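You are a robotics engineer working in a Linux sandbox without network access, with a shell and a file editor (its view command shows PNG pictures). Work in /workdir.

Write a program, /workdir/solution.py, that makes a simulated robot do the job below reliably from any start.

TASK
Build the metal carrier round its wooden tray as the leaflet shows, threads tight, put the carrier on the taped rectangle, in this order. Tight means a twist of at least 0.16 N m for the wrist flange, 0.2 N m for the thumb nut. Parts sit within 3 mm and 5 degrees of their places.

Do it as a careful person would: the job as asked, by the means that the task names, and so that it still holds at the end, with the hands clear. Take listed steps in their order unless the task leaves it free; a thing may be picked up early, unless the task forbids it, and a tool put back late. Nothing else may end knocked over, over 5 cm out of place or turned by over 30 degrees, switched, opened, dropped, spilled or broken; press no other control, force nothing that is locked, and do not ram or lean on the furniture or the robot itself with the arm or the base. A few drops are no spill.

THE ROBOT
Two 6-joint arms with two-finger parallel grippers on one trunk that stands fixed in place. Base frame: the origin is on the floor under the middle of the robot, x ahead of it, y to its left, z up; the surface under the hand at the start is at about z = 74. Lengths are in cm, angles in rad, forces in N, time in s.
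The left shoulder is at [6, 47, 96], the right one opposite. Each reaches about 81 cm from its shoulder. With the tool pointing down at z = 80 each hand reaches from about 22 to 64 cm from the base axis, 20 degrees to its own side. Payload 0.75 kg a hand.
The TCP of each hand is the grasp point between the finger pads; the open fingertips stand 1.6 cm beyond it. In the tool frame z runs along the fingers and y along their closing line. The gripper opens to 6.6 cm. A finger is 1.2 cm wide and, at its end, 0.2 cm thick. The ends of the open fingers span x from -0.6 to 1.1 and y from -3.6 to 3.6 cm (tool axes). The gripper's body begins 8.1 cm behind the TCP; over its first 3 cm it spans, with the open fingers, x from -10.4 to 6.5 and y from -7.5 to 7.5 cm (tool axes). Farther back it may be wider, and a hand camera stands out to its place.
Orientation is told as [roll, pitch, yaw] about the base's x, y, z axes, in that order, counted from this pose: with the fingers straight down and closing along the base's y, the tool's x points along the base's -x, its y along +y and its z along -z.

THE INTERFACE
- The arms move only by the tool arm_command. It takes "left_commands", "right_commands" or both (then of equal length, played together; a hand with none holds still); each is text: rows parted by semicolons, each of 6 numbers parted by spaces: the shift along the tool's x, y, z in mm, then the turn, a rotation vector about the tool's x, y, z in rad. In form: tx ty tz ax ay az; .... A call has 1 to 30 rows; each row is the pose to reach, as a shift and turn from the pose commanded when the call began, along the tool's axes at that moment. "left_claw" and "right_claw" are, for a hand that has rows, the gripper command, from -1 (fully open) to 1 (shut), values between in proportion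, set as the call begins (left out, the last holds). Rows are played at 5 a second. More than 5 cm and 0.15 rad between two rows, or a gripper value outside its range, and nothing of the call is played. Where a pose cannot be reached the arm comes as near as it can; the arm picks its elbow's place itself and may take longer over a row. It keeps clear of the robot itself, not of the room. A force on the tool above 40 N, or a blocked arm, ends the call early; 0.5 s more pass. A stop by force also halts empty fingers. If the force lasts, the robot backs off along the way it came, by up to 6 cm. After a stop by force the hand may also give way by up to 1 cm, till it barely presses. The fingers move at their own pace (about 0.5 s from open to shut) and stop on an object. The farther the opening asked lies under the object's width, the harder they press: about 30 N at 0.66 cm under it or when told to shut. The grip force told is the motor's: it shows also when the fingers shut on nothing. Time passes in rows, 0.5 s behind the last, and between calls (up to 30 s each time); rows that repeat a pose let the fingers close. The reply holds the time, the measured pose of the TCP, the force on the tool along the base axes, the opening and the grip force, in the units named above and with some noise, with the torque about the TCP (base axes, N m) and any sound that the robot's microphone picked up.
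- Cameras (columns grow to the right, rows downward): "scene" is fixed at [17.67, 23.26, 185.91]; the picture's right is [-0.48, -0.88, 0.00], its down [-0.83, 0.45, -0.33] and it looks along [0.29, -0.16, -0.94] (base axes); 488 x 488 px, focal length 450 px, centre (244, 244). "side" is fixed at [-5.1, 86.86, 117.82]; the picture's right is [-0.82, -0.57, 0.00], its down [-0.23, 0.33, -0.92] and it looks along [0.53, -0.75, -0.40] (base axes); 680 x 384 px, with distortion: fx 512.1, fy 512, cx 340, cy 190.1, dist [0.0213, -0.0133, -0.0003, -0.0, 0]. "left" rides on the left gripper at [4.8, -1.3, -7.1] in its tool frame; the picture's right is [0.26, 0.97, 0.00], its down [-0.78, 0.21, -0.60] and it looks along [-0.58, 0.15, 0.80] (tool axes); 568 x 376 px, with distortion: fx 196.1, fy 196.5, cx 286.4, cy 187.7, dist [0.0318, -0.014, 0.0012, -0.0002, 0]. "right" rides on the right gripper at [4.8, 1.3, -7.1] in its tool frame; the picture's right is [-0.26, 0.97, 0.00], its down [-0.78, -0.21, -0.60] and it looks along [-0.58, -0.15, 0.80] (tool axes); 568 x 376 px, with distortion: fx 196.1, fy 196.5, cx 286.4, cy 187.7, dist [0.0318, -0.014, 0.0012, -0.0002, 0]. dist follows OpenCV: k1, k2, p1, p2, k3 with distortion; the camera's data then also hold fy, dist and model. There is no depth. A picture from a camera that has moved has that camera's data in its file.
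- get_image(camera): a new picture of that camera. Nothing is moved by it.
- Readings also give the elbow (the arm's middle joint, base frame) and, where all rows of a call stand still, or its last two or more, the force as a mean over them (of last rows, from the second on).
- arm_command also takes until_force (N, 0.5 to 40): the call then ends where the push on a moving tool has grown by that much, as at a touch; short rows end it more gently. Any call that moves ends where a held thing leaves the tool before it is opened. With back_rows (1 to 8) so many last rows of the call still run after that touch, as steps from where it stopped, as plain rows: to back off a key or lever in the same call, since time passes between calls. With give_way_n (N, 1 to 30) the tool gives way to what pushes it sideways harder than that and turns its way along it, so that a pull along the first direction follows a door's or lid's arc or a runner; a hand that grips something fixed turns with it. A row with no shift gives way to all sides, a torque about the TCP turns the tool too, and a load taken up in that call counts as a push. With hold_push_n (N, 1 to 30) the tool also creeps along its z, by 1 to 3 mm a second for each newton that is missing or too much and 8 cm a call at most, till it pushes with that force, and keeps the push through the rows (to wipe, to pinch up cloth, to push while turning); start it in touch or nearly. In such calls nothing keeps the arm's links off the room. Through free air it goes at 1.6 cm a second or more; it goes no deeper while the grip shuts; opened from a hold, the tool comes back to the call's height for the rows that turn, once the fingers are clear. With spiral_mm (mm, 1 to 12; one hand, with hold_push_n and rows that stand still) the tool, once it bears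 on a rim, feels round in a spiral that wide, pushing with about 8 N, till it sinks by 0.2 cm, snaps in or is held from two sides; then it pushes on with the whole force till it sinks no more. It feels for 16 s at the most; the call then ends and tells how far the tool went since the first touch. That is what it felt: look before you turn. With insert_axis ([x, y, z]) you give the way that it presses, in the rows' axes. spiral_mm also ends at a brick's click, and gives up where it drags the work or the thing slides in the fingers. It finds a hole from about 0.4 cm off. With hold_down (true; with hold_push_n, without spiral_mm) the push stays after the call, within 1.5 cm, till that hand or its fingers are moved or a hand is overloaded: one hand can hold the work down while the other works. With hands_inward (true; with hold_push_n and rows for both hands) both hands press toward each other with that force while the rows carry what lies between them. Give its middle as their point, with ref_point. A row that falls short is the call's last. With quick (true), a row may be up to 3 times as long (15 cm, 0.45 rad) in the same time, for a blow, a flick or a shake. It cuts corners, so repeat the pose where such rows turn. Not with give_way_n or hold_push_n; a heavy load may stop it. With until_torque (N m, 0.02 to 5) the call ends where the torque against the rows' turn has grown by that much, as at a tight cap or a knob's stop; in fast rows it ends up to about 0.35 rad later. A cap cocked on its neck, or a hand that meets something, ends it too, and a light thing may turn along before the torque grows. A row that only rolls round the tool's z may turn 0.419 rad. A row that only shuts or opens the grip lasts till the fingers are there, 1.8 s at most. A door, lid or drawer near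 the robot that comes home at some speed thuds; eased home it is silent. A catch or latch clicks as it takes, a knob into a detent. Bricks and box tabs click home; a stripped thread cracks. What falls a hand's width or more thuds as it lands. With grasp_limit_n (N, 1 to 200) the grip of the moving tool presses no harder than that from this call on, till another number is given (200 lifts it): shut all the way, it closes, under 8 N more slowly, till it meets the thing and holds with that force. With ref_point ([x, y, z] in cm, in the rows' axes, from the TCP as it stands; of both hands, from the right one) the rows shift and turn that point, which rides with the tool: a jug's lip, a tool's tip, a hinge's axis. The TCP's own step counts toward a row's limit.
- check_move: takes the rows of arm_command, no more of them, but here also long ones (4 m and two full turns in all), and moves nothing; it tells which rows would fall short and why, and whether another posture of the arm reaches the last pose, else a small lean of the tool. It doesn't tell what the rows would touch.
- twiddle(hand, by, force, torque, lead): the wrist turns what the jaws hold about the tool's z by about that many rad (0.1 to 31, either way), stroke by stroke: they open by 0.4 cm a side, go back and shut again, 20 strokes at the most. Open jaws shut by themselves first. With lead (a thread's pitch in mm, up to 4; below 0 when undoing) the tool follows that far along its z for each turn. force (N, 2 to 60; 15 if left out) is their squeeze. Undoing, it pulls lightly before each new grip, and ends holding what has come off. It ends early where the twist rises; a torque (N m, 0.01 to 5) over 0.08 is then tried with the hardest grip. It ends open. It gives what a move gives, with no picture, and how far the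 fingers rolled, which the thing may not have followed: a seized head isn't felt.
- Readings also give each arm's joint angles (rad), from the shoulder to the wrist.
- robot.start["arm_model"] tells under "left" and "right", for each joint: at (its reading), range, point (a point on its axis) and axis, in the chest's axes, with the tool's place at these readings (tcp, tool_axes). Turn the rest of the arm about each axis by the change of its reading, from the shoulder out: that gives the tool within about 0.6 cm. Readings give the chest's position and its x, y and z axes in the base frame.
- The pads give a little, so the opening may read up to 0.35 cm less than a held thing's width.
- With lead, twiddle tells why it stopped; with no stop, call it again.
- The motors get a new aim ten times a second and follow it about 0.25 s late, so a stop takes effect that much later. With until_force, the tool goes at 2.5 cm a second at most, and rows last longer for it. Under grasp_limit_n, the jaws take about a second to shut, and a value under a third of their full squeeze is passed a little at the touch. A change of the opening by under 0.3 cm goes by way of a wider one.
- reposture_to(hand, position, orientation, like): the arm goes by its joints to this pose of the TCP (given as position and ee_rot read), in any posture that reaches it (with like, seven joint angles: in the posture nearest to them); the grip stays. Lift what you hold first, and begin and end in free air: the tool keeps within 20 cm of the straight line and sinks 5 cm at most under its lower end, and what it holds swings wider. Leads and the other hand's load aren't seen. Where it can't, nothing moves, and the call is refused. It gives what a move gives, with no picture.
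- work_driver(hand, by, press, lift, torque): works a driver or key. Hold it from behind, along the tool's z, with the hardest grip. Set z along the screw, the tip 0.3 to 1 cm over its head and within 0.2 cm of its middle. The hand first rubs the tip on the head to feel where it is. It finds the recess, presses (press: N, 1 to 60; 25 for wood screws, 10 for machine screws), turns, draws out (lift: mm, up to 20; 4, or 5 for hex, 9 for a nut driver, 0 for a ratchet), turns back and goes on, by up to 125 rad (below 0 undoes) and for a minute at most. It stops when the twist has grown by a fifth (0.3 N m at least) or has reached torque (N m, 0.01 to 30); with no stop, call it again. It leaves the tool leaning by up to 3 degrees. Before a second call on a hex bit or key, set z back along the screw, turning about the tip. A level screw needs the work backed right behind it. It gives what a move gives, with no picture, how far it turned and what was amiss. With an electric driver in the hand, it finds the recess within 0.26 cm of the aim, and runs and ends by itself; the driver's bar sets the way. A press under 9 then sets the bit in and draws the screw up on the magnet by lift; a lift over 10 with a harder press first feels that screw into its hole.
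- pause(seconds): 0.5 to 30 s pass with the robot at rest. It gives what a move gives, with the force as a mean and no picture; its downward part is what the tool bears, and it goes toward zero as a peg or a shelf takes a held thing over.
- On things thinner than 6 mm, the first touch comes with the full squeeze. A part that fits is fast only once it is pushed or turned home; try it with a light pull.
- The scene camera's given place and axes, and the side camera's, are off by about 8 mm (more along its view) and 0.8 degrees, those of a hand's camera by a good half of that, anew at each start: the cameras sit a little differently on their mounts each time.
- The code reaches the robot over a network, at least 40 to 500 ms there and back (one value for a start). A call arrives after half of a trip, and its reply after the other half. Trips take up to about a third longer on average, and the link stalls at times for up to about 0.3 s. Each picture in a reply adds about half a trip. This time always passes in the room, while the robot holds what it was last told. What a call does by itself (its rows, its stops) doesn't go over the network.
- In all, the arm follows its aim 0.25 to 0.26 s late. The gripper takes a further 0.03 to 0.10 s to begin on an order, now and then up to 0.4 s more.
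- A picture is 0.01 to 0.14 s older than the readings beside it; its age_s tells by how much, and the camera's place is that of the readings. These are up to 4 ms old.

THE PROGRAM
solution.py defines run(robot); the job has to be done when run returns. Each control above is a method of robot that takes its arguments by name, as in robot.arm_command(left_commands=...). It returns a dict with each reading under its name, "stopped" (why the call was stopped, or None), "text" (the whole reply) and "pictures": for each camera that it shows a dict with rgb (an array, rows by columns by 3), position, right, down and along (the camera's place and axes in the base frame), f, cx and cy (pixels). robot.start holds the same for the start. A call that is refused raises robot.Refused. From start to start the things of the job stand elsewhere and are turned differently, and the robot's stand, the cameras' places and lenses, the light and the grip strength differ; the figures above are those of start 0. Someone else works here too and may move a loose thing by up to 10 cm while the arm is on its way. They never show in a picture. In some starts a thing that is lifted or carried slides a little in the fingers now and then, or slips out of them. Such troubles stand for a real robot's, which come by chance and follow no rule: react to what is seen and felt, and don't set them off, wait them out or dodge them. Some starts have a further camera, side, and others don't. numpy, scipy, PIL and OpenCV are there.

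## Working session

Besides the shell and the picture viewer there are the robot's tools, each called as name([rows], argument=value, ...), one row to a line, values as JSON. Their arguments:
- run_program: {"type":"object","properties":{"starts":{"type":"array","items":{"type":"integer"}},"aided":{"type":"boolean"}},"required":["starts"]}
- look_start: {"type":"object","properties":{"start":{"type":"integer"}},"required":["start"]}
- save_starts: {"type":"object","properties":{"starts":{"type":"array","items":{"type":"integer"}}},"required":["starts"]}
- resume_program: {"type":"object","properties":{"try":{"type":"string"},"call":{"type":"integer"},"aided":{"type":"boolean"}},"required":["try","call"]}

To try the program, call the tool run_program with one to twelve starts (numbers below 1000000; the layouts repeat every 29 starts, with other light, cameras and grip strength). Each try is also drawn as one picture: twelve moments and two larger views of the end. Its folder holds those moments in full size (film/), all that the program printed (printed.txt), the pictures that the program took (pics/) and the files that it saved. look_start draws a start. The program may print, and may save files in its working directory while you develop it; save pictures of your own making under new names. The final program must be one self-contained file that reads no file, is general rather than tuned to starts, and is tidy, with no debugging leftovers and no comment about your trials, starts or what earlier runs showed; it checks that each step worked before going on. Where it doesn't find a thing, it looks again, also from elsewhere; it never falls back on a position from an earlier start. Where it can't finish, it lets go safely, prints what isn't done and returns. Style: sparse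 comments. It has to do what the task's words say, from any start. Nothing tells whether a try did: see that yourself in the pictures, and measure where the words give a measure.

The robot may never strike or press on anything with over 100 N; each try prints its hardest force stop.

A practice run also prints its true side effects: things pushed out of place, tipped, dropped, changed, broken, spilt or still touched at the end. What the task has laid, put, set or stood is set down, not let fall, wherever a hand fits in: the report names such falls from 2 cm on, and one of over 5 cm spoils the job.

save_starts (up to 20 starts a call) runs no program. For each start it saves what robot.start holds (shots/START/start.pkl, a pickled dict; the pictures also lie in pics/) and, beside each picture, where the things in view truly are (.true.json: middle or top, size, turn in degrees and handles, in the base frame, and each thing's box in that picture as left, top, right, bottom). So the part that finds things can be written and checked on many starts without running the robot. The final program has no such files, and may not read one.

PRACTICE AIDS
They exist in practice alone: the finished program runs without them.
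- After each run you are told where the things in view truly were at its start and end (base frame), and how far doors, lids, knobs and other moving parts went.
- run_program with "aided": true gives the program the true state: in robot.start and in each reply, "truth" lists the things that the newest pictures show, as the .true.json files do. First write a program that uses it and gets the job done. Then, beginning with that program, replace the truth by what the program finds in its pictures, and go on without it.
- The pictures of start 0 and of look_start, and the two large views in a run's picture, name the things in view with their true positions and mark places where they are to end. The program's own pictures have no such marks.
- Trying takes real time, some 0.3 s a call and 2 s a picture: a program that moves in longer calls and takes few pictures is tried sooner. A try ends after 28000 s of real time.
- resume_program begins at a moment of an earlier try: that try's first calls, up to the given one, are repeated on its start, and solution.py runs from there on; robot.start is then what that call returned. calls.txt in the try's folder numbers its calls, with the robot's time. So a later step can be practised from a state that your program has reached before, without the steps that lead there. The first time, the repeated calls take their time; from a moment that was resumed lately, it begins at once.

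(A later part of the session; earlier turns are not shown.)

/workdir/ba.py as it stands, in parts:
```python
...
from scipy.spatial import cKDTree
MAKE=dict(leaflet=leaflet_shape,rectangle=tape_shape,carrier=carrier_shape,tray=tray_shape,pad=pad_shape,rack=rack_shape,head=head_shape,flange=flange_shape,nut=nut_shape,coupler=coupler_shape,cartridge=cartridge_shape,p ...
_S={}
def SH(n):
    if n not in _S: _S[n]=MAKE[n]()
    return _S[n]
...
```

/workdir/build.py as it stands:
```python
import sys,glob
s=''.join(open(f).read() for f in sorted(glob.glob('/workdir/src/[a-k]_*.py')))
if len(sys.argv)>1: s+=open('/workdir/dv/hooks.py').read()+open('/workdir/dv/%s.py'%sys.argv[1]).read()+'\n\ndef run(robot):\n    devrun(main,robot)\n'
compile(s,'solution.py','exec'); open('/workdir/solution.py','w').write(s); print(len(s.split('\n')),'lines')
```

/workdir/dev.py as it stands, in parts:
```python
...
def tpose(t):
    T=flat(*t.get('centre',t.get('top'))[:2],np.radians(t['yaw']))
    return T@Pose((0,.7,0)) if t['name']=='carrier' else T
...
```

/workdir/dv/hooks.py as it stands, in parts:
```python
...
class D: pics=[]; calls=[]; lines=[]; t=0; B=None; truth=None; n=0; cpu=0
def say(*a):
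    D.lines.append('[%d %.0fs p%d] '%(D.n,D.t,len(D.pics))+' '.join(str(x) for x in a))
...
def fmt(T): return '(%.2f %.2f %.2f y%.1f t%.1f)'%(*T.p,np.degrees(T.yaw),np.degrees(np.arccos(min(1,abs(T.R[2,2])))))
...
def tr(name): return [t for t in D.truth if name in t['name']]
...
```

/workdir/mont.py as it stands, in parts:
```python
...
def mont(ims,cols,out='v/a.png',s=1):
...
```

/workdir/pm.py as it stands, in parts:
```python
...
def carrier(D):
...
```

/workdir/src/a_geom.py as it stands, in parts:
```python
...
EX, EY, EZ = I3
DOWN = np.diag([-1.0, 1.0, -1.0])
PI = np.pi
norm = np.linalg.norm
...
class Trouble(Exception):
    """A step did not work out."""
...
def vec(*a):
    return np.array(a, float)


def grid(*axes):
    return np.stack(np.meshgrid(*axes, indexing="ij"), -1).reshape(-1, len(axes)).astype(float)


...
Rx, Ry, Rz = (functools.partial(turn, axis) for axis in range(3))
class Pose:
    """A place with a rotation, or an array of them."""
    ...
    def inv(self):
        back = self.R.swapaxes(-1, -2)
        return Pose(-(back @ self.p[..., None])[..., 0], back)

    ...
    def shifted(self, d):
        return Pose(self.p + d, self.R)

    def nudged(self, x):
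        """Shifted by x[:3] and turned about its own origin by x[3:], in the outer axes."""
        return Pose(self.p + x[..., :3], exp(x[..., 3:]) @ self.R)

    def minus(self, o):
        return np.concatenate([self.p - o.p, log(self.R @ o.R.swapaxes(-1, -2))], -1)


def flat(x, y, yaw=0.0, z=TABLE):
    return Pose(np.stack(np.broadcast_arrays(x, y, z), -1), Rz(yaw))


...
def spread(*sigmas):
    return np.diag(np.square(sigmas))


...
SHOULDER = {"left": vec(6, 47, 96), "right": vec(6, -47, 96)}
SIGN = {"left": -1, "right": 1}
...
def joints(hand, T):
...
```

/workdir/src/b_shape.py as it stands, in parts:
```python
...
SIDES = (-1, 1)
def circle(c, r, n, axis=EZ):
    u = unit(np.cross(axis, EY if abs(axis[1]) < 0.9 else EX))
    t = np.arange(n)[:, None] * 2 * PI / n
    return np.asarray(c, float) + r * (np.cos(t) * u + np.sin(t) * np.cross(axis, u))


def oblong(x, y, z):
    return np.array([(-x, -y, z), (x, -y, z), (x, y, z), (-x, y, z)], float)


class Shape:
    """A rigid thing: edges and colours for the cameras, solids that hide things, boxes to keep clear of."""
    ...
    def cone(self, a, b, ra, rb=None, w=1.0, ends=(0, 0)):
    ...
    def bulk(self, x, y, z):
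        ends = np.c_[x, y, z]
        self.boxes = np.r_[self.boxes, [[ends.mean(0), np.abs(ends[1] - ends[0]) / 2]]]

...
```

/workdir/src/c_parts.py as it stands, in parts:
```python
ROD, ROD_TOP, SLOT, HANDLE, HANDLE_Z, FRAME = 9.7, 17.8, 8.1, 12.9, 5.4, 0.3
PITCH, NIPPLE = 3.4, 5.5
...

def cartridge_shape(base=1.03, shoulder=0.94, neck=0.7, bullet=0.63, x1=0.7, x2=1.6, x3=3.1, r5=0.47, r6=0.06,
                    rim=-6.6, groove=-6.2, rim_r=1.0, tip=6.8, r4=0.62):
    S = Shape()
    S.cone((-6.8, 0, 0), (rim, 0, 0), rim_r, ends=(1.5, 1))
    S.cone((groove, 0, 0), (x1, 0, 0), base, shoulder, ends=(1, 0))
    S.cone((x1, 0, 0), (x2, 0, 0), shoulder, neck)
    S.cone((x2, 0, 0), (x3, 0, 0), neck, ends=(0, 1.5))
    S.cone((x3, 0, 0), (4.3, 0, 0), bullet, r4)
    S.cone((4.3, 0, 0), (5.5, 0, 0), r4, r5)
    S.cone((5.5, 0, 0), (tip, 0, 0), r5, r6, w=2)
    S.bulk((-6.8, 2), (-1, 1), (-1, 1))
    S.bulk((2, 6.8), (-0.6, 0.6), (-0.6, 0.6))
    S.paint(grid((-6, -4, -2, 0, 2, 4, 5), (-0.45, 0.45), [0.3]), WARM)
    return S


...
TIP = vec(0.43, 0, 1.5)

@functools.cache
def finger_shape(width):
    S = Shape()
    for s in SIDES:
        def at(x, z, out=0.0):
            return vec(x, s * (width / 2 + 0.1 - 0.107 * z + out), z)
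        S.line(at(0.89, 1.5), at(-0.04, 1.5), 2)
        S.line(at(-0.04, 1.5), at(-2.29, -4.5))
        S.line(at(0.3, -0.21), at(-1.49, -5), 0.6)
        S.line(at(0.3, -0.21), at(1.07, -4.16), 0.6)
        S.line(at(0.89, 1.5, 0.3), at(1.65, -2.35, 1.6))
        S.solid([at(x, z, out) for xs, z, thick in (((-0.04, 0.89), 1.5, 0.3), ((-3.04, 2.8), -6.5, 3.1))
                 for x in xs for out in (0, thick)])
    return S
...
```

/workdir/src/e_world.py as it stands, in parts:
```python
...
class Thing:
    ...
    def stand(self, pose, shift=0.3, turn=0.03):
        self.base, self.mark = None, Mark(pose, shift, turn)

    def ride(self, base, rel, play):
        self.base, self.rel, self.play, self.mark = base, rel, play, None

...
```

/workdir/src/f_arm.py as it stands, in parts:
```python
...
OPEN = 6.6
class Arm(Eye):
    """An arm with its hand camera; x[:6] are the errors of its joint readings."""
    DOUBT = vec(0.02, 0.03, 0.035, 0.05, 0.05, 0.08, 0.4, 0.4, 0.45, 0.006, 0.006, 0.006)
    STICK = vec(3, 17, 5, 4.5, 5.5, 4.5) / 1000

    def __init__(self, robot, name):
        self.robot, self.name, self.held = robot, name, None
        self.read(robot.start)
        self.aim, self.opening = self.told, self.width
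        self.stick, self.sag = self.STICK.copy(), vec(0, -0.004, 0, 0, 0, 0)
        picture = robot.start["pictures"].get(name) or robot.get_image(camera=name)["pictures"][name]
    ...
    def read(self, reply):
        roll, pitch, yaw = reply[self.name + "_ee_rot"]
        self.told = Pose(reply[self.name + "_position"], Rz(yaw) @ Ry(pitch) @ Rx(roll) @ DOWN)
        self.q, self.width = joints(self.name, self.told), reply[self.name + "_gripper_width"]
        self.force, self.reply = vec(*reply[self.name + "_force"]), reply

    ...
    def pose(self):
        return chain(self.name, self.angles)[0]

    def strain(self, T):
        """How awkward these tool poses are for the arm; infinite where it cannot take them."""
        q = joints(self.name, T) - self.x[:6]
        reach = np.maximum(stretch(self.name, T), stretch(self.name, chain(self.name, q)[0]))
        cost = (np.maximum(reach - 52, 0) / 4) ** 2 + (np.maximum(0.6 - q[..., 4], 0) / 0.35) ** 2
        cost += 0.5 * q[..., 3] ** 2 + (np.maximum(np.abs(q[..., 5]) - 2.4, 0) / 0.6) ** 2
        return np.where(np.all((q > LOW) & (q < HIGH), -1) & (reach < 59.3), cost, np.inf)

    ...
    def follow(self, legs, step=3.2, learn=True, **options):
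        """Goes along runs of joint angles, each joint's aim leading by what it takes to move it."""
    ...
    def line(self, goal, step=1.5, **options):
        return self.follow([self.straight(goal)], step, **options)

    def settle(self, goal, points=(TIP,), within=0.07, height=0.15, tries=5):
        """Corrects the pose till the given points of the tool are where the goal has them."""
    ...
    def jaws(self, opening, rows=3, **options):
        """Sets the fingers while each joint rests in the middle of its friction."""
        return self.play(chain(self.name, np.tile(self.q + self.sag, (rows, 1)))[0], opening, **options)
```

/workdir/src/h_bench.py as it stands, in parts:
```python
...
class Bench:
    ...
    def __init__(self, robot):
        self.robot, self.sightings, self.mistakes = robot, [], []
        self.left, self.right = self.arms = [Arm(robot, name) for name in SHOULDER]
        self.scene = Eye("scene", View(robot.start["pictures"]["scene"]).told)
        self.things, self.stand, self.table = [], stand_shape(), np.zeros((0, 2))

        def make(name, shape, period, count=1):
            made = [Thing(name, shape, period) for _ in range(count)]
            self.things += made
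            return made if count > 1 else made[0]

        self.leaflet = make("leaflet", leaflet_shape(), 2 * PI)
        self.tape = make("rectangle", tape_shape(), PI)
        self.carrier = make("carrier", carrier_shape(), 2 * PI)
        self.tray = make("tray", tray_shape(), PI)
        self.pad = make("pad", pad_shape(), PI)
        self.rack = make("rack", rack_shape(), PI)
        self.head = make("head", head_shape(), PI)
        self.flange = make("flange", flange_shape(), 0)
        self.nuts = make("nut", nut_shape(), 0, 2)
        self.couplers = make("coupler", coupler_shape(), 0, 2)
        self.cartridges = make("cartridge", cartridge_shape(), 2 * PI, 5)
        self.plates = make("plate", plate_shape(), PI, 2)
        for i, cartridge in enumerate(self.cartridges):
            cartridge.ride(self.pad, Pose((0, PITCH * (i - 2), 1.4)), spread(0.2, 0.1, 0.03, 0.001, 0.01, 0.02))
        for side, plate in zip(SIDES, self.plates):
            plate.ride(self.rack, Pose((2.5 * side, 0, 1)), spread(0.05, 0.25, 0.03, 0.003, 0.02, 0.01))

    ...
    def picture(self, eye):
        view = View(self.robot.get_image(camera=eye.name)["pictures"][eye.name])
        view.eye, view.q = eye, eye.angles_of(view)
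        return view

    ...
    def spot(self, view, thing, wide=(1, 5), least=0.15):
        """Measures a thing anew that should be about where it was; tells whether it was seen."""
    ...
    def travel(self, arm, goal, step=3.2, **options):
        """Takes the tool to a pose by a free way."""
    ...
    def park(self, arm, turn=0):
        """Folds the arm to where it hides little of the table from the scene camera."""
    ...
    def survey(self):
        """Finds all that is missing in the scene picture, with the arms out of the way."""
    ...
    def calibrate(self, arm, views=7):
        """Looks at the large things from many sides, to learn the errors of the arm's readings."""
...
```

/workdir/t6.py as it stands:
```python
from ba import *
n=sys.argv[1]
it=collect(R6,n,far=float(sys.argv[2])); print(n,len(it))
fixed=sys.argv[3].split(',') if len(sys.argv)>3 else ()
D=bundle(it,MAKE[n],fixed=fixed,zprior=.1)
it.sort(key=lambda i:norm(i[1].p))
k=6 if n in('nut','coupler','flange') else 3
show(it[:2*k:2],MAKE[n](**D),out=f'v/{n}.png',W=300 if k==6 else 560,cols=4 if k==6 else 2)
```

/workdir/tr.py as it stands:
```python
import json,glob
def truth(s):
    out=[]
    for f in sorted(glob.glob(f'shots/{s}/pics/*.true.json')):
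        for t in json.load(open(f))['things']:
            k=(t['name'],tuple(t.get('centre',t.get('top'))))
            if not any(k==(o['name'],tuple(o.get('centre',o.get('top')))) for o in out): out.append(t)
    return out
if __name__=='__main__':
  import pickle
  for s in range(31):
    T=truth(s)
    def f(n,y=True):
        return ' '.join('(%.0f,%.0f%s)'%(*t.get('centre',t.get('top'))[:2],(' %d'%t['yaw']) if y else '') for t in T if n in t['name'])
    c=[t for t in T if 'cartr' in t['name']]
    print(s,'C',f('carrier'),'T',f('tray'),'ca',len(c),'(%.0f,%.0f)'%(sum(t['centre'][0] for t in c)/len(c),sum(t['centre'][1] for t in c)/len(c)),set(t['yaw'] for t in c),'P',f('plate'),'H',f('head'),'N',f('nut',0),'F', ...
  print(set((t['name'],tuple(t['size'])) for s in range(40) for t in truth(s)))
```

View /workdir/v/a.png

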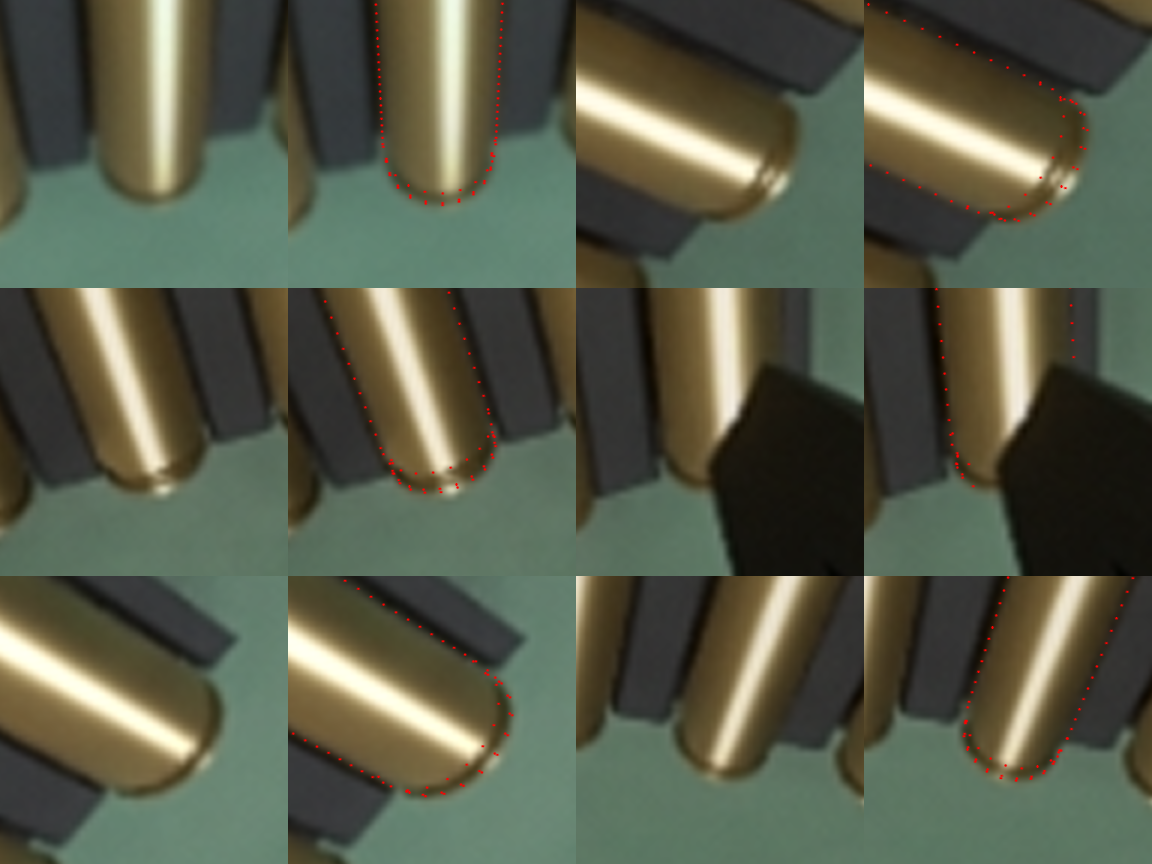

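```bash
cd /workdir; python - <<'EOF'
s=open('src/c_parts.py').read()
a=s.index("def cartridge_shape"); b=s.index("    S.bulk((-6.8, 2)")
s=s[:a]+'''def cartridge_shape():
    S = Shape()
    S.cone((-6.8, 0, 0), (-6.68, 0, 0), 1.0, ends=(1.5, 0.5))
    S.cone((-6.25, 0, 0), (0.72, 0, 0), 1.04, 0.93, ends=(1, 0))
    S.cone((0.72, 0, 0), (1.6, 0, 0), 0.93, 0.7)
    S.cone((1.6, 0, 0), (3.04, 0, 0), 0.7, ends=(0, 1.5))
    S.cone((3.04, 0, 0), (4.3, 0, 0), 0.65, 0.6)
    S.cone((4.3, 0, 0), (5.5, 0, 0), 0.6, 0.47)
    S.cone((5.5, 0, 0), (6.8, 0, 0), 0.47, 0.05, w=2)
'''+s[b:]
open('src/c_parts.py','w').write(s)
EOF
cat > lay.py <<'EOF'
from dev import *
from tr import truth
import ba
def layout(s):
    """true poses by name"""
    T=truth(s); L={}
    def g(n): return [t for t in T if n in t['name']]
    L['carrier']=[tpose(t) for t in g('carrier')]; L['tray']=[tpose(t) for t in g('tray')]; L['head']=[tpose(t) for t in g('head')]
    L['nut']=[tpose(t) for t in g('nut')]; L['flange']=[tpose(t) for t in g('flange')]; L['coupler']=[tpose(t) for t in g('coupler')]
    L['rectangle']=[tpose(t) for t in g('rectangle')]
    c=np.array([t['centre'] for t in g('cartridge')]); 
    if len(c)==5:
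        d=c[-1]-c[0]; L['pad']=[flat(*c.mean(0)[:2],np.arctan2(d[1],d[0])+PI/2)]
    p=g('plate')
    if len(p)==2: L['rack']=[flat(*np.mean([t['centre'] for t in p],0)[:2],np.radians(p[0]['yaw']))]
    return L
COL=dict(carrier=(160,160,160),tray=(60,140,200),head=(0,0,0),nut=(0,160,255),flange=(200,0,200),coupler=(255,0,0),pad=(70,70,70),rack=(30,80,120))
K=2.6
def uv(p): return np.stack([(72-p[...,1])*K,(92-p[...,0])*K],-1)
def panel(rect,items,label=''):
    im=np.full((int(90*K),int(150*K),3),255,np.uint8)
    if rect is not None:
        x,y=rect.p[:2]; cv2.fillPoly(im,[uv(vec((x-15.5,y-31),(x+55.5,y-31),(x+55.5,y+97),(x-15.5,y+97))).astype(np.int32)],(215,240,215))
        cv2.polylines(im,[uv(rect(oblong(16.5,12.5,0))).astype(np.int32)],True,(0,200,220),2)
    for s in SHOULDER.values():
        for r in (52,68): cv2.circle(im,tuple(uv(s).astype(int)),int(r*K),(150,150,255) if r==52 else (220,200,200),1,cv2.LINE_AA)
    for n,T in items: put(im,n,T)
    cv2.putText(im,str(label),(3,16),0,.55,(0,0,0),1,cv2.LINE_AA)
    return im
def put(im,n,T,col=None,fill=True):
    if n not in COL: return
    for m,h in ba.SH(n).boxes:
        q=(uv(T(m+oblong(h[0],h[1],0)))*8).astype(np.int32)
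        cv2.fillPoly(im,[q],col or COL[n],cv2.LINE_AA,3) if fill else cv2.polylines(im,[q],True,col or COL[n],1,cv2.LINE_AA,3)
    if n=='carrier': cv2.circle(im,tuple(uv(T(vec(0,-10,0))).astype(int)),3,(0,0,255),-1)
if __name__=='__main__':
    ims=[]
    for s in range(29):
        L=layout(s); ims.append(panel(L['rectangle'][0] if L['rectangle'] else None,[(n,T) for n in L for T in L[n]],s))
    mont(ims,4)
EOF
python lay.py
```

```text
(no output)
```

View /workdir/v/a.png

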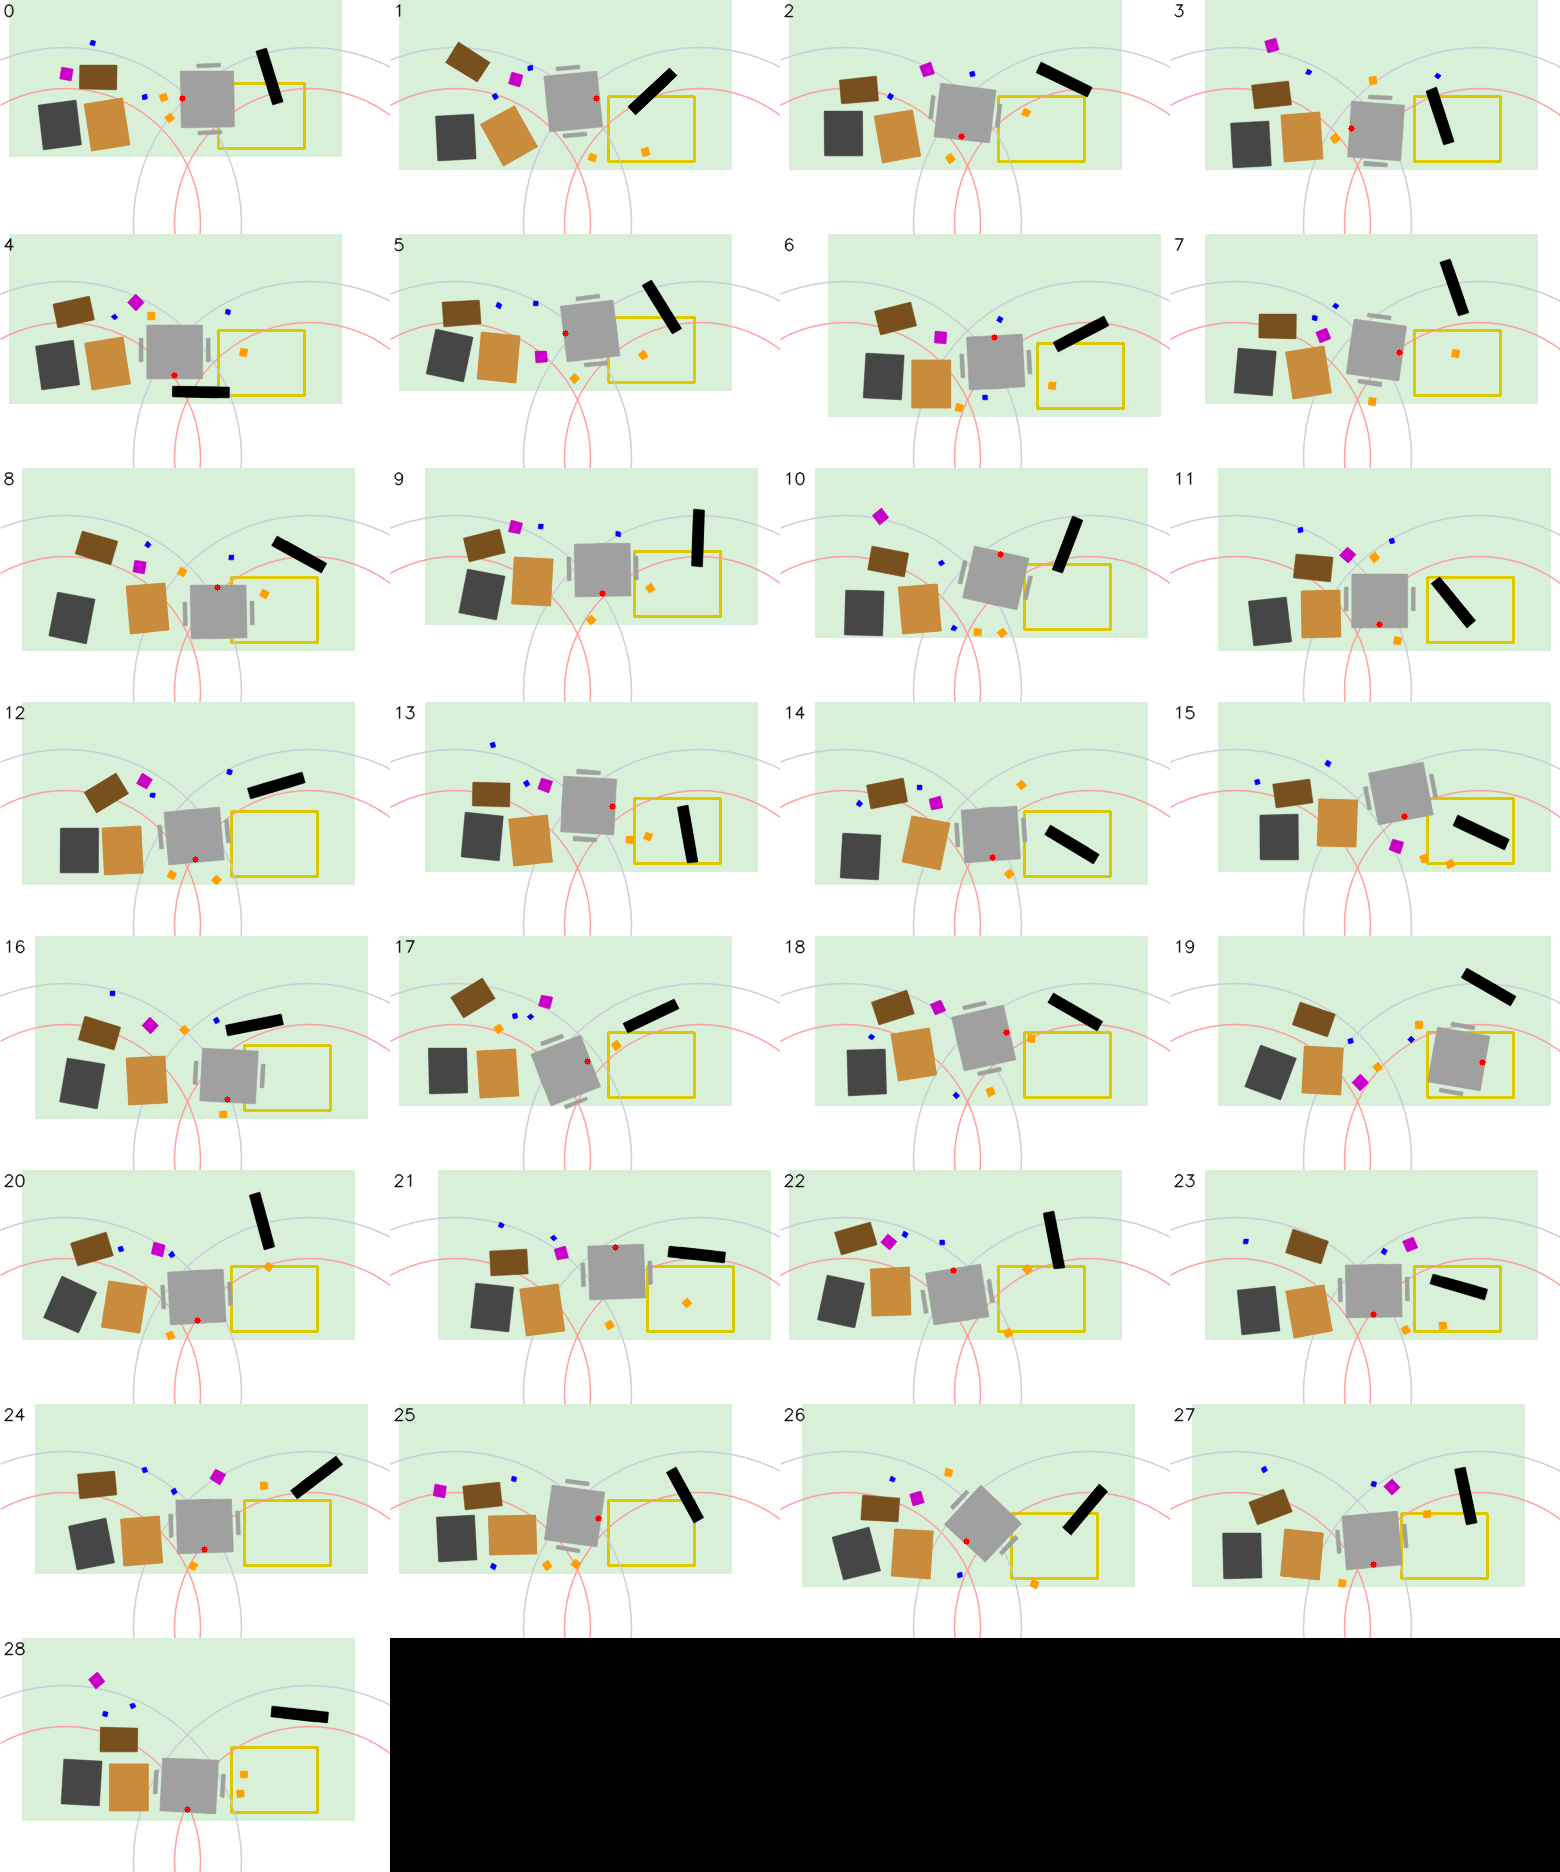

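```bash
cd /workdir
python - <<'EOF'
s=open('src/c_parts.py').read()
a=s.index("@functools.cache\ndef hand_balls")
s=s[:a]+'''@functools.cache
def hand_balls(hand, width):
    """Balls that cover the hand in the tool's frame, with more to spare the farther back they lie."""
    out = []
    for back in (0.15, 0.55, 1.1, 1.8, 2.7, 3.9, 5.5, 7.3):
        r = 0.15 + 0.17 * back
        for s, x in itertools.product(SIDES, np.linspace(r - 0.04 - 0.375 * back, 0.89 + 0.2 * back - r, 3)):
            out.append((x, s * (width / 2 - 0.06 + 0.107 * back + r), 1.5 - back, r + 0.12 * max(back - 2, 0)))
    side = 1.3 * SIGN[hand]
    return np.r_[out, grid((-1.3, 1.3), np.linspace(-6, 6, 7), [-9.2], [2.2]), grid([0], (-2.5, 2.5), [-11.5], [3.6]),
                 grid((-8.7, -6, -3.5), (-1.2, 1.2), [-11.5], [2.9]), grid([0], [0], (-15, -18, -21), [3.9]),
                 [(5.3, side, -8.3, 2.0), (3.6, side, -9.6, 2.2)]]
'''
open('src/c_parts.py','w').write(s)
s=open('src/f_arm.py').read()
s=s.replace("DOUBT = vec(0.02, 0.03, 0.035, 0.05, 0.05, 0.08,","DOUBT = vec(0.012, 0.012, 0.015, 0.05, 0.05, 0.08,")
s=s.replace("0.4, 0.4, 0.45, 0.006, 0.006, 0.006)","0.4, 0.45, 0.45, 0.006, 0.006, 0.006)")
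open('src/f_arm.py','w').write(s)
s=open('src/h_bench.py').read()
s=s.replace("Pose((0, PITCH * (i - 2), 1.4)), spread(0.2, 0.1, 0.03, 0.001, 0.01, 0.02))","Pose((0, PITCH * (i - 2), 1.37)), spread(0.12, 0.08, 0.03, 0.001, 0.01, 0.015))")
open('src/h_bench.py','w').write(s)
EOF
cat > src/i_hands.py <<'EOF'


# ---------------------------------------------------------------- taking and putting

class Grips:
    """Ways to hold a thing: tool poses in its frame that bring a point of the pads to one of the given points."""

    def __init__(self, points, yaws, tilts, width, gape, skews=(0,), pad=TIP, extra=0.0):
        k, yaw, tilt, skew = grid(range(len(points)), yaws, np.radians(tilts), np.radians(skews)).T
        points, level = np.array(points, float)[k.astype(int)], Rz(yaw) @ Ry(tilt)
        self.pose, self.held = (Pose(points - R @ pad, R) for R in (level @ Rx(skew) @ DOWN, level @ DOWN))
        self.cost, self.skew = extra + 2 * tilt ** 2 + 25 * np.abs(skew), skew
        self.width, self.gape = width, gape


class Hands(Bench):
    def clear(self, arm, poses, cost, width, heights=(0, 1.5, 3.5), but=()):
        """Index and cost of the cheapest tool pose that the hand can come down to."""
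        raised = [poses.shifted(h * EZ) for h in heights]
        cost = cost + np.max([arm.strain(T) for T in raised], 0)
        room = self.room(arm, *but, width=width, load=())
        order = np.argsort(cost)[:np.isfinite(cost).sum()]
        for i in range(0, len(order), 24):
            some = order[i:i + 24]
            for T in raised:
                some = some[room(joints(arm.name, T[some])) > -0.03] if len(some) else some
            if len(some):
                return some[0], cost[some[0]]
        return None, np.inf

    def come_to(self, arm, thing, grip, gape, above=2.0):
        """Brings the open fingers round a thing."""
        arm.jaws(gape)
        self.travel(arm, (thing.pose @ grip).shifted((above + 2.5) * EZ))
        for height in (above, 0):
            view = self.picture(arm)
            if isinstance(thing.base, Thing):
                self.spot(view, thing.base)
            if not self.spot(view, thing, least=0.08) and height:
                raise Trouble(f"the {thing.name} is not where it was")
            goal = (thing.pose @ grip).shifted(height * EZ)
            if not height:
                arm.settle(goal.shifted(above * EZ), within=0.12, height=0.4, tries=2)
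            arm.line(goal, 0.8)
        arm.settle(goal, within=0.12, tries=3)
EOF
cat > dv/e4.py <<'EOF'
def trp(name,near=None):
    L=tr(name)
    if not L: return None
    t=min(L,key=lambda t:norm(np.array(t['centre'][:2])-near[:2])) if near is not None else L[0]
    return t['centre'],t['yaw'],t['tilt']
def weigh(a,robot,tag):
    T=a.pose; out=[]
    for s in (1,-1):
        a.line(T.shifted((1+s)*1.2*EZ),1,learn=False); a.line(T.shifted(1.2*EZ),.5,learn=False); r=robot.pause(seconds=1.0); a.read(r)
        out.append(np.r_[r[a.name+'_force'],1000*(a.q-joints(a.name,a.aim))[1:3]])
    say('weigh',tag,out[0],out[1],'mean',np.mean(out,0))
def look(B,a,t,tag,wide=(1,4)):
    v=B.picture(a); v.rec['tag']=tag; ok=B.spot(v,t,wide,.05)
    say(tag,ok,'w %.2f f %.1f'%(a.width,a.reply[a.name+'_finger_force']),'pose',fmt(t.pose),'truth',trp(t.name,t.pose.p)); return v
def main(robot):
    B=Hands(robot); D.B=B
    B.survey()
    a=B.right; B.calibrate(a,5)
    C=B.carrier
    for t in B.things[:12]: say(t.name,t.known and fmt(t.pose))
    g=grid((0,PI),np.radians((30,38,46,54)),np.radians((-30,-15,0,15,30)),(PI/2,-PI/2))
    R=Ry(g[:,1])@Rz(g[:,3])@Ry(g[:,2])@DOWN
    G=Pose(R=Rz(g[:,0]))@Pose(vec(HANDLE,0,HANDLE_Z)-R@vec(0.3,0,0.3),R)
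    i,c=B.clear(a,C.pose@G,2*g[:,2]**2+2*g[:,1],3.0)
    say('grip',None if i is None else np.degrees(g[i]),c)
    if i is not None:
        G=G[i]; B.come_to(a,C,G,3.0,2.0); a.jaws(0,5); look(B,a,C,'gripped')
        rel=a.pose.inv@C.pose
        def drag(T,tag):
            P=C.pose; d=T.minus(P); path=P.nudged(np.linspace(0,1,30)[:,None]*d)@rel.inv
            if not np.isfinite(a.strain(path)).all(): say('no reach',tag); return
            ok=a.follow([joints(a.name,path)],.6,learn=False); r=a.force
            C.stand(a.pose@rel,1,.1); look(B,a,C,tag)
            say('  ',tag,ok,'force',r,'lag',a.pose.minus(path[-1]),'slip',(rel.inv@a.pose.inv@C.pose).minus(Pose()))
        side=np.sign(G.p[0]); P0=C.pose
        drag(P0@Pose((3*side,0,0)),'pull'); drag(P0,'push')
        s=1 if (P0.R[:,1]@(SHOULDER['right']-P0.p))>0 else -1
        drag(P0@Pose((0,3*s,0)),'side'); drag(P0,'back')
        drag(P0@Pose(R=Rz(.3*s*side)),'turn'); drag(P0,'unturn')
        T=a.pose; C.ride(a,a.pose.inv@C.pose,spread(.3,.3,.3,.08,.08,.08))
        a.line(T.shifted(1.5*EZ),.5,learn=False); look(B,a,C,'lift1'); a.line(T.shifted(3*EZ),.5,learn=False); look(B,a,C,'lift2'); weigh(a,robot,'carrier'); B.picture(B.scene)
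        a.line(T.shifted(-.1*EZ),.5,learn=False); a.jaws(3.0); C.stand(flat(*C.pose.p[:2],C.pose.yaw),1,.1); a.line(T.shifted(3*EZ)); weigh(a,robot,'empty'); look(B,a,C,'released'); a.jaws(OPEN); B.park(a)
    a=B.left; B.calibrate(a,6)
    TIL=(-30,-15,0,15,30)
    jobs=[(B.tray,Grips([(0,-8.745,1.25),(0,8.745,1.25)],(0,PI),TIL,.31,1.4),1.2),
          (B.cartridges[2],Grips([(-.8,0,-.25)],(0,PI),TIL,1.95,2.9),1.6),
          (B.plates[0],Grips([(0,y,13.3) for y in(-2.8,2.8)],(PI/2,-PI/2),TIL,.4,2.0),2.0)]
    for t,G,above in jobs:
        if t.name=='cartridge':
            for c in B.cartridges: c.rel=c.rel@Pose(R=Rz(PI)) if c.pose.R[1,0]>0 else c.rel
        i,c=B.clear(a,t.pose@G.pose,G.cost,G.gape); say(t.name,i,c)
        if i is None: continue
        B.come_to(a,t,G.pose[i],G.gape,above); look(B,a,t,'round'); T=a.pose; was=t.base,t.rel,t.play,t.pose
        a.jaws(0,5); t.ride(a,a.pose.inv@t.pose,spread(.1,.1,.1,.03,.02,.02)); r0=t.rel; look(B,a,t,'shut'); say('  inhand',t.rel.minus(r0))
        a.line(T.shifted(2.5*EZ),.6,learn=False); look(B,a,t,'lifted'); say('  inhand',t.rel.minus(r0)); 
        if t.name!='plate':
            weigh(a,robot,t.name); look(B,a,t,'weighed'); say('  inhand',t.rel.minus(r0))
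        a.line(T.shifted(2*EZ),.6,learn=False); a.settle(T.shifted(2*EZ)); a.line(T,.4,learn=False); look(B,a,t,'down'); a.jaws(G.gape)
        t.stand(was[3]) if was[0] is None else t.ride(*was[:3])
        a.line(T.shifted(2.5*EZ),.6,learn=False); weigh(a,robot,'empty'); look(B,a,t,'left')
EOF
python build.py e4; cat fake.py | head -50
```

```text
1469 lines
# crude offline stand-in, only to catch exceptions
import sys; from dev import *
st=start(int(sys.argv[1])); 
from scipy.spatial.transform import Rotation as Rot
class R:
    start=st; Refused=ValueError
    def __init__(s):
        s.r={k:v for k,v in st.items() if k!='pictures'}; s.r['text']=''
        s.T={h:Pose(st[h+'_position'],Rot.from_euler('xyz',st[h+'_ee_rot']).as_matrix()@DOWN) for h in SHOULDER}; s.m={h:s.T[h].inv@View(st['pictures'][h]).told for h in SHOULDER}
    def get_image(s,camera):
        p=dict(st['pictures'][camera])
        if camera!='scene':
            c=s.T[camera]@s.m[camera]; p.update(position=c.p,right=c.R[:,0],down=c.R[:,1],along=c.R[:,2])
        return {'pictures':{camera:p},'text':''}
    def arm_command(s,**k):
        for h in SHOULDER:
            if h+'_commands' in k:
                X=np.array([[float(x) for x in r.split()] for r in k[h+'_commands'].split(';')]); P=Pose(np.r_[[[0,0,0]],X[:,:3]/10],exp(np.r_[[[0,0,0]],X[:,3:]])); d=P[1:].minus(P[:-1])
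                assert norm(d[:,:3],axis=1).max()<5 and norm(d[:,3:],axis=1).max()<.15 and len(X)<=30,d
                s.T[h]=s.T[h]@P[-1]; s.r[h+'_position']=s.T[h].p; s.r[h+'_ee_rot']=Rot.from_matrix(s.T[h].R@DOWN).as_euler('xyz'); s.r['time']+=.5+.2*len(X)
            if h+'_claw' in k: s.r[h+'_gripper_width']=3.3*(1-k[h+'_claw'])
        return dict(s.r)
import os; G={}; exec(compile(open('solution.py').read(),'/workdir/solution.py','exec'),G); os.chdir('v'); G['run'](R())
```

run_program(starts=[7,8,12,27], aided=true)

```text
start 7: the program ran to its end; ended at 279 s after 169 calls; force stops 0; side effects: none; picture: runs/007_start7/film.png
truly, at the start (base frame, cm): carrier middle [47.6, -7.2, 82.9], turned -8.0 degrees; short wooden tray middle [38.9, 18.9, 75.1], turned -81.0 degrees; inert cartridge middle [32.4, 40.0, 75.4], turned -2.0 degrees; inert cartridge middle [35.8, 39.7, 75.4], turned -2.0 degrees; inert cartridge middle [39.1, 39.4, 75.4], turned -2.0 degrees; inert cartridge middle [42.5, 39.1, 75.4], turned -2.0 degrees; inert cartridge middle [45.9, 38.8, 75.4], turned -2.0 degrees; pierced side plate middle [54.2, 30.9, 82.5], turned -1.0 degrees; pierced side plate middle [59.2, 30.7, 82.5], turned -1.0 degrees; air cylinder head middle [71.7, -37.2, 76.3], turned 19.0 degrees; thumb nut middle [27.8, -5.6, 74.7], turned 83.0 degrees; thumb nut middle [46.3, -37.7, 74.7], turned -99.0 degrees; wrist flange middle [53.1, 13.2, 75.8], turned -158.0 degrees; blue air coupler middle [59.8, 16.5, 75.4], turned -7.0 degrees; blue air coupler middle [64.5, 8.4, 75.4], turned -31.0 degrees; taped rectangle top [42.5, -38.5, 74.0], turned -90.0 degrees
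truly, at the end (base frame, cm): carrier middle [48.4, -7.2, 82.9], turned -8.0 degrees; short wooden tray middle [39.0, 19.3, 75.1], turned -81.0 degrees; inert cartridge middle [32.4, 40.0, 75.4], turned -2.0 degrees; inert cartridge middle [35.8, 39.7, 75.4], turned -2.0 degrees; inert cartridge middle [38.9, 39.6, 75.4], turned -3.0 degrees; inert cartridge middle [42.6, 39.1, 75.4], turned -2.0 degrees; inert cartridge middle [45.9, 38.8, 75.4], turned -2.0 degrees; pierced side plate middle [46.0, 31.2, 76.7], turned 178.0 degrees; pierced side plate middle [59.0, 30.8, 82.5], turned -1.0 degrees; air cylinder head middle [71.7, -37.2, 76.3], turned 19.0 degrees; thumb nut middle [27.8, -5.6, 74.7], turned 83.0 degrees; thumb nut middle [46.3, -37.7, 74.7], turned -99.0 degrees; wrist flange middle [53.1, 13.2, 75.8], turned -158.0 degrees; blue air coupler middle [59.8, 16.5, 75.4], turned -7.0 degrees; blue air coupler middle [64.5, 8.4, 75.4], turned -31.0 degrees; taped rectangle top [42.5, -38.5, 74.0], turned -90.0 degrees
[169 279s p50] real 306 cpu 19

start 8: the program ran to its end; ended at 272 s after 150 calls; force stops 0; side effects: none; picture: runs/007_start8/film.png
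truly, at the start (base frame, cm): carrier middle [36.9, -11.9, 82.9], turned 91.0 degrees; short wooden tray middle [38.2, 15.4, 75.1], turned -85.0 degrees; inert cartridge middle [27.9, 45.8, 75.4], turned -8.0 degrees; inert cartridge middle [31.2, 45.1, 75.4], turned -8.0 degrees; inert cartridge middle [34.5, 44.5, 75.4], turned -8.0 degrees; inert cartridge middle [37.9, 43.9, 75.4], turned -8.0 degrees; inert cartridge middle [41.2, 43.2, 75.4], turned -8.0 degrees; pierced side plate middle [59.2, 35.8, 82.5], turned -17.0 degrees; pierced side plate middle [63.9, 34.3, 82.5], turned -17.0 degrees; air cylinder head middle [59.0, -42.9, 76.3], turned 61.0 degrees; thumb nut middle [52.3, 2.1, 74.7], turned 152.0 degrees; thumb nut middle [43.8, -29.5, 74.7], turned -25.0 degrees; wrist flange middle [54.2, 18.5, 75.8], turned -100.0 degrees; blue air coupler middle [57.9, -16.8, 75.4], turned -4.0 degrees; blue air coupler middle [62.7, 15.3, 75.4], turned -35.0 degrees; taped rectangle top [37.5, -33.5, 74.0], turned -90.0 degrees
truly, at the end (base frame, cm): carrier middle [37.4, -11.3, 82.9], turned 88.0 degrees; short wooden tray middle [38.2, 15.3, 75.1], turned -84.0 degrees; inert cartridge middle [27.9, 45.8, 75.4], turned -8.0 degrees; inert cartridge middle [31.2, 45.1, 75.4], turned -8.0 degrees; inert cartridge middle [34.3, 44.5, 75.4], turned -9.0 degrees; inert cartridge middle [37.9, 43.9, 75.4], turned -8.0 degrees; inert cartridge middle [41.2, 43.2, 75.4], turned -8.0 degrees; pierced side plate middle [59.2, 35.8, 82.5], turned -17.0 degrees; pierced side plate middle [63.9, 34.3, 82.5], turned -17.0 degrees; air cylinder head middle [59.0, -42.9, 76.3], turned 61.0 degrees; thumb nut middle [52.3, 2.1, 74.7], turned 152.0 degrees;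 thumb nut middle [43.8, -29.5, 74.7], turned -25.0 degrees; wrist flange middle [54.2, 18.5, 75.8], turned -100.0 degrees; blue air coupler middle [57.9, -16.8, 75.4], turned -4.0 degrees; blue air coupler middle [62.7, 15.3, 75.4], turned -35.0 degrees; taped rectangle top [37.5, -33.5, 74.0], turned -90.0 degrees
[150 271s p43] real 299 cpu 21

start 12: the program ran to its end; ended at 282 s after 165 calls; force stops 0; side effects: none; picture: runs/007_start12/film.png
truly, at the start (base frame, cm): carrier middle [40.6, -2.5, 82.9], turned -85.0 degrees; short wooden tray middle [35.0, 25.0, 75.1], turned -87.0 degrees; inert cartridge middle [28.3, 41.7, 75.4], turned 2.0 degrees; inert cartridge middle [31.7, 41.7, 75.4], turned 2.0 degrees; inert cartridge middle [35.1, 41.6, 75.4], turned 2.0 degrees; inert cartridge middle [38.5, 41.6, 75.4], turned 2.0 degrees; inert cartridge middle [41.9, 41.6, 75.4], turned 2.0 degrees; pierced side plate middle [55.0, 30.0, 82.5], turned 31.0 degrees; pierced side plate middle [59.3, 32.6, 82.5], turned 31.0 degrees; air cylinder head middle [60.1, -34.1, 76.3], turned -74.0 degrees; thumb nut middle [25.7, 6.1, 74.7], turned 64.0 degrees; thumb nut middle [23.7, -11.1, 74.7], turned -42.0 degrees; wrist flange middle [61.7, 16.6, 75.8], turned -29.0 degrees; blue air coupler middle [56.3, 13.5, 75.4], turned 171.0 degrees; blue air coupler middle [65.2, -16.1, 75.4], turned 164.0 degrees; taped rectangle top [37.5, -33.5, 74.0], turned -90.0 degrees
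truly, at the end (base frame, cm): carrier middle [40.6, -1.5, 82.9], turned -85.0 degrees; short wooden tray middle [35.2, 25.1, 75.1], turned -87.0 degrees; inert cartridge middle [28.3, 41.7, 75.4], turned 2.0 degrees; inert cartridge middle [31.7, 41.7, 75.4], turned 2.0 degrees; inert cartridge middle [35.2, 41.8, 75.4], turned 2.0 degrees; inert cartridge middle [38.5, 41.6, 75.4], turned 2.0 degrees; inert cartridge middle [41.9, 41.6, 75.4], turned 2.0 degrees; pierced side plate middle [48.3, 25.8, 76.7], turned -149.0 degrees; pierced side plate middle [59.4, 32.6, 82.5], turned 31.0 degrees; air cylinder head middle [60.1, -34.1, 76.3], turned -74.0 degrees; thumb nut middle [25.7, 6.1, 74.7], turned 64.0 degrees; thumb nut middle [23.7, -11.1, 74.7], turned -42.0 degrees; wrist flange middle [61.7, 16.6, 75.8], turned -29.0 degrees; blue air coupler middle [56.3, 13.5, 75.4], turned 171.0 degrees; blue air coupler middle [65.2, -16.1, 75.4], turned 164.0 degrees; taped rectangle top [37.5, -33.5, 74.0], turned -90.0 degrees
[165 281s p48] real 312 cpu 17

start 27: the program ran to its end; ended at 286 s after 178 calls; force stops 0; side effects: none; picture: runs/007_start27/film.png
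truly, at the start (base frame, cm): carrier middle [39.7, -5.5, 82.9], turned -85.0 degrees; short wooden tray middle [34.3, 21.4, 75.1], turned -95.0 degrees; inert cartridge middle [27.1, 44.2, 75.4], turned 4.0 degrees; inert cartridge middle [30.5, 44.3, 75.4], turned 4.0 degrees; inert cartridge middle [33.9, 44.4, 75.4], turned 4.0 degrees; inert cartridge middle [37.3, 44.5, 75.4], turned 4.0 degrees; inert cartridge middle [40.7, 44.5, 75.4], turned 4.0 degrees; pierced side plate middle [50.2, 32.6, 82.5], turned 21.0 degrees; pierced side plate middle [54.8, 34.4, 82.5], turned 21.0 degrees; air cylinder head middle [56.7, -41.6, 76.3], turned 12.0 degrees; thumb nut middle [23.3, 5.9, 74.7], turned 174.0 degrees; thumb nut middle [49.8, -26.7, 74.7], turned -178.0 degrees; wrist flange middle [60.3, -13.2, 75.8], turned 44.0 degrees; blue air coupler middle [61.5, -6.2, 75.4], turned -17.0 degrees; blue air coupler middle [67.0, 35.9, 75.4], turned -65.0 degrees; taped rectangle top [37.5, -33.5, 74.0], turned -90.0 degrees
truly, at the end (base frame, cm): carrier middle [39.5, -4.6, 82.9], turned -85.0 degrees; short wooden tray middle [34.0, 21.4, 75.1], turned -94.0 degrees; inert cartridge middle [27.0, 44.1, 75.4], turned 4.0 degrees; inert cartridge middle [30.4, 44.2, 75.4], turned 4.0 degrees; inert cartridge middle [33.6, 44.3, 75.4], turned 5.0 degrees; inert cartridge middle [37.2, 44.4, 75.4], turned 4.0 degrees; inert cartridge middle [40.6, 44.5, 75.4], turned 4.0 degrees; pierced side plate middle [50.3, 32.2, 82.5], turned 21.0 degrees; pierced side plate middle [54.8, 34.4, 82.5], turned 21.0 degrees; air cylinder head middle [56.7, -41.6, 76.3], turned 12.0 degrees; thumb nut middle [23.3, 5.9, 74.7], turned 174.0 degrees; thumb nut middle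 [49.8, -26.7, 74.7], turned -178.0 degrees; wrist flange middle [60.3, -13.2, 75.8], turned 44.0 degrees; blue air coupler middle [61.5, -6.2, 75.4], turned -17.0 degrees; blue air coupler middle [67.0, 35.9, 75.4], turned -65.0 degrees; taped rectangle top [37.5, -33.5, 74.0], turned -90.0 degrees
[178 286s p50] real 320 cpu 19
```

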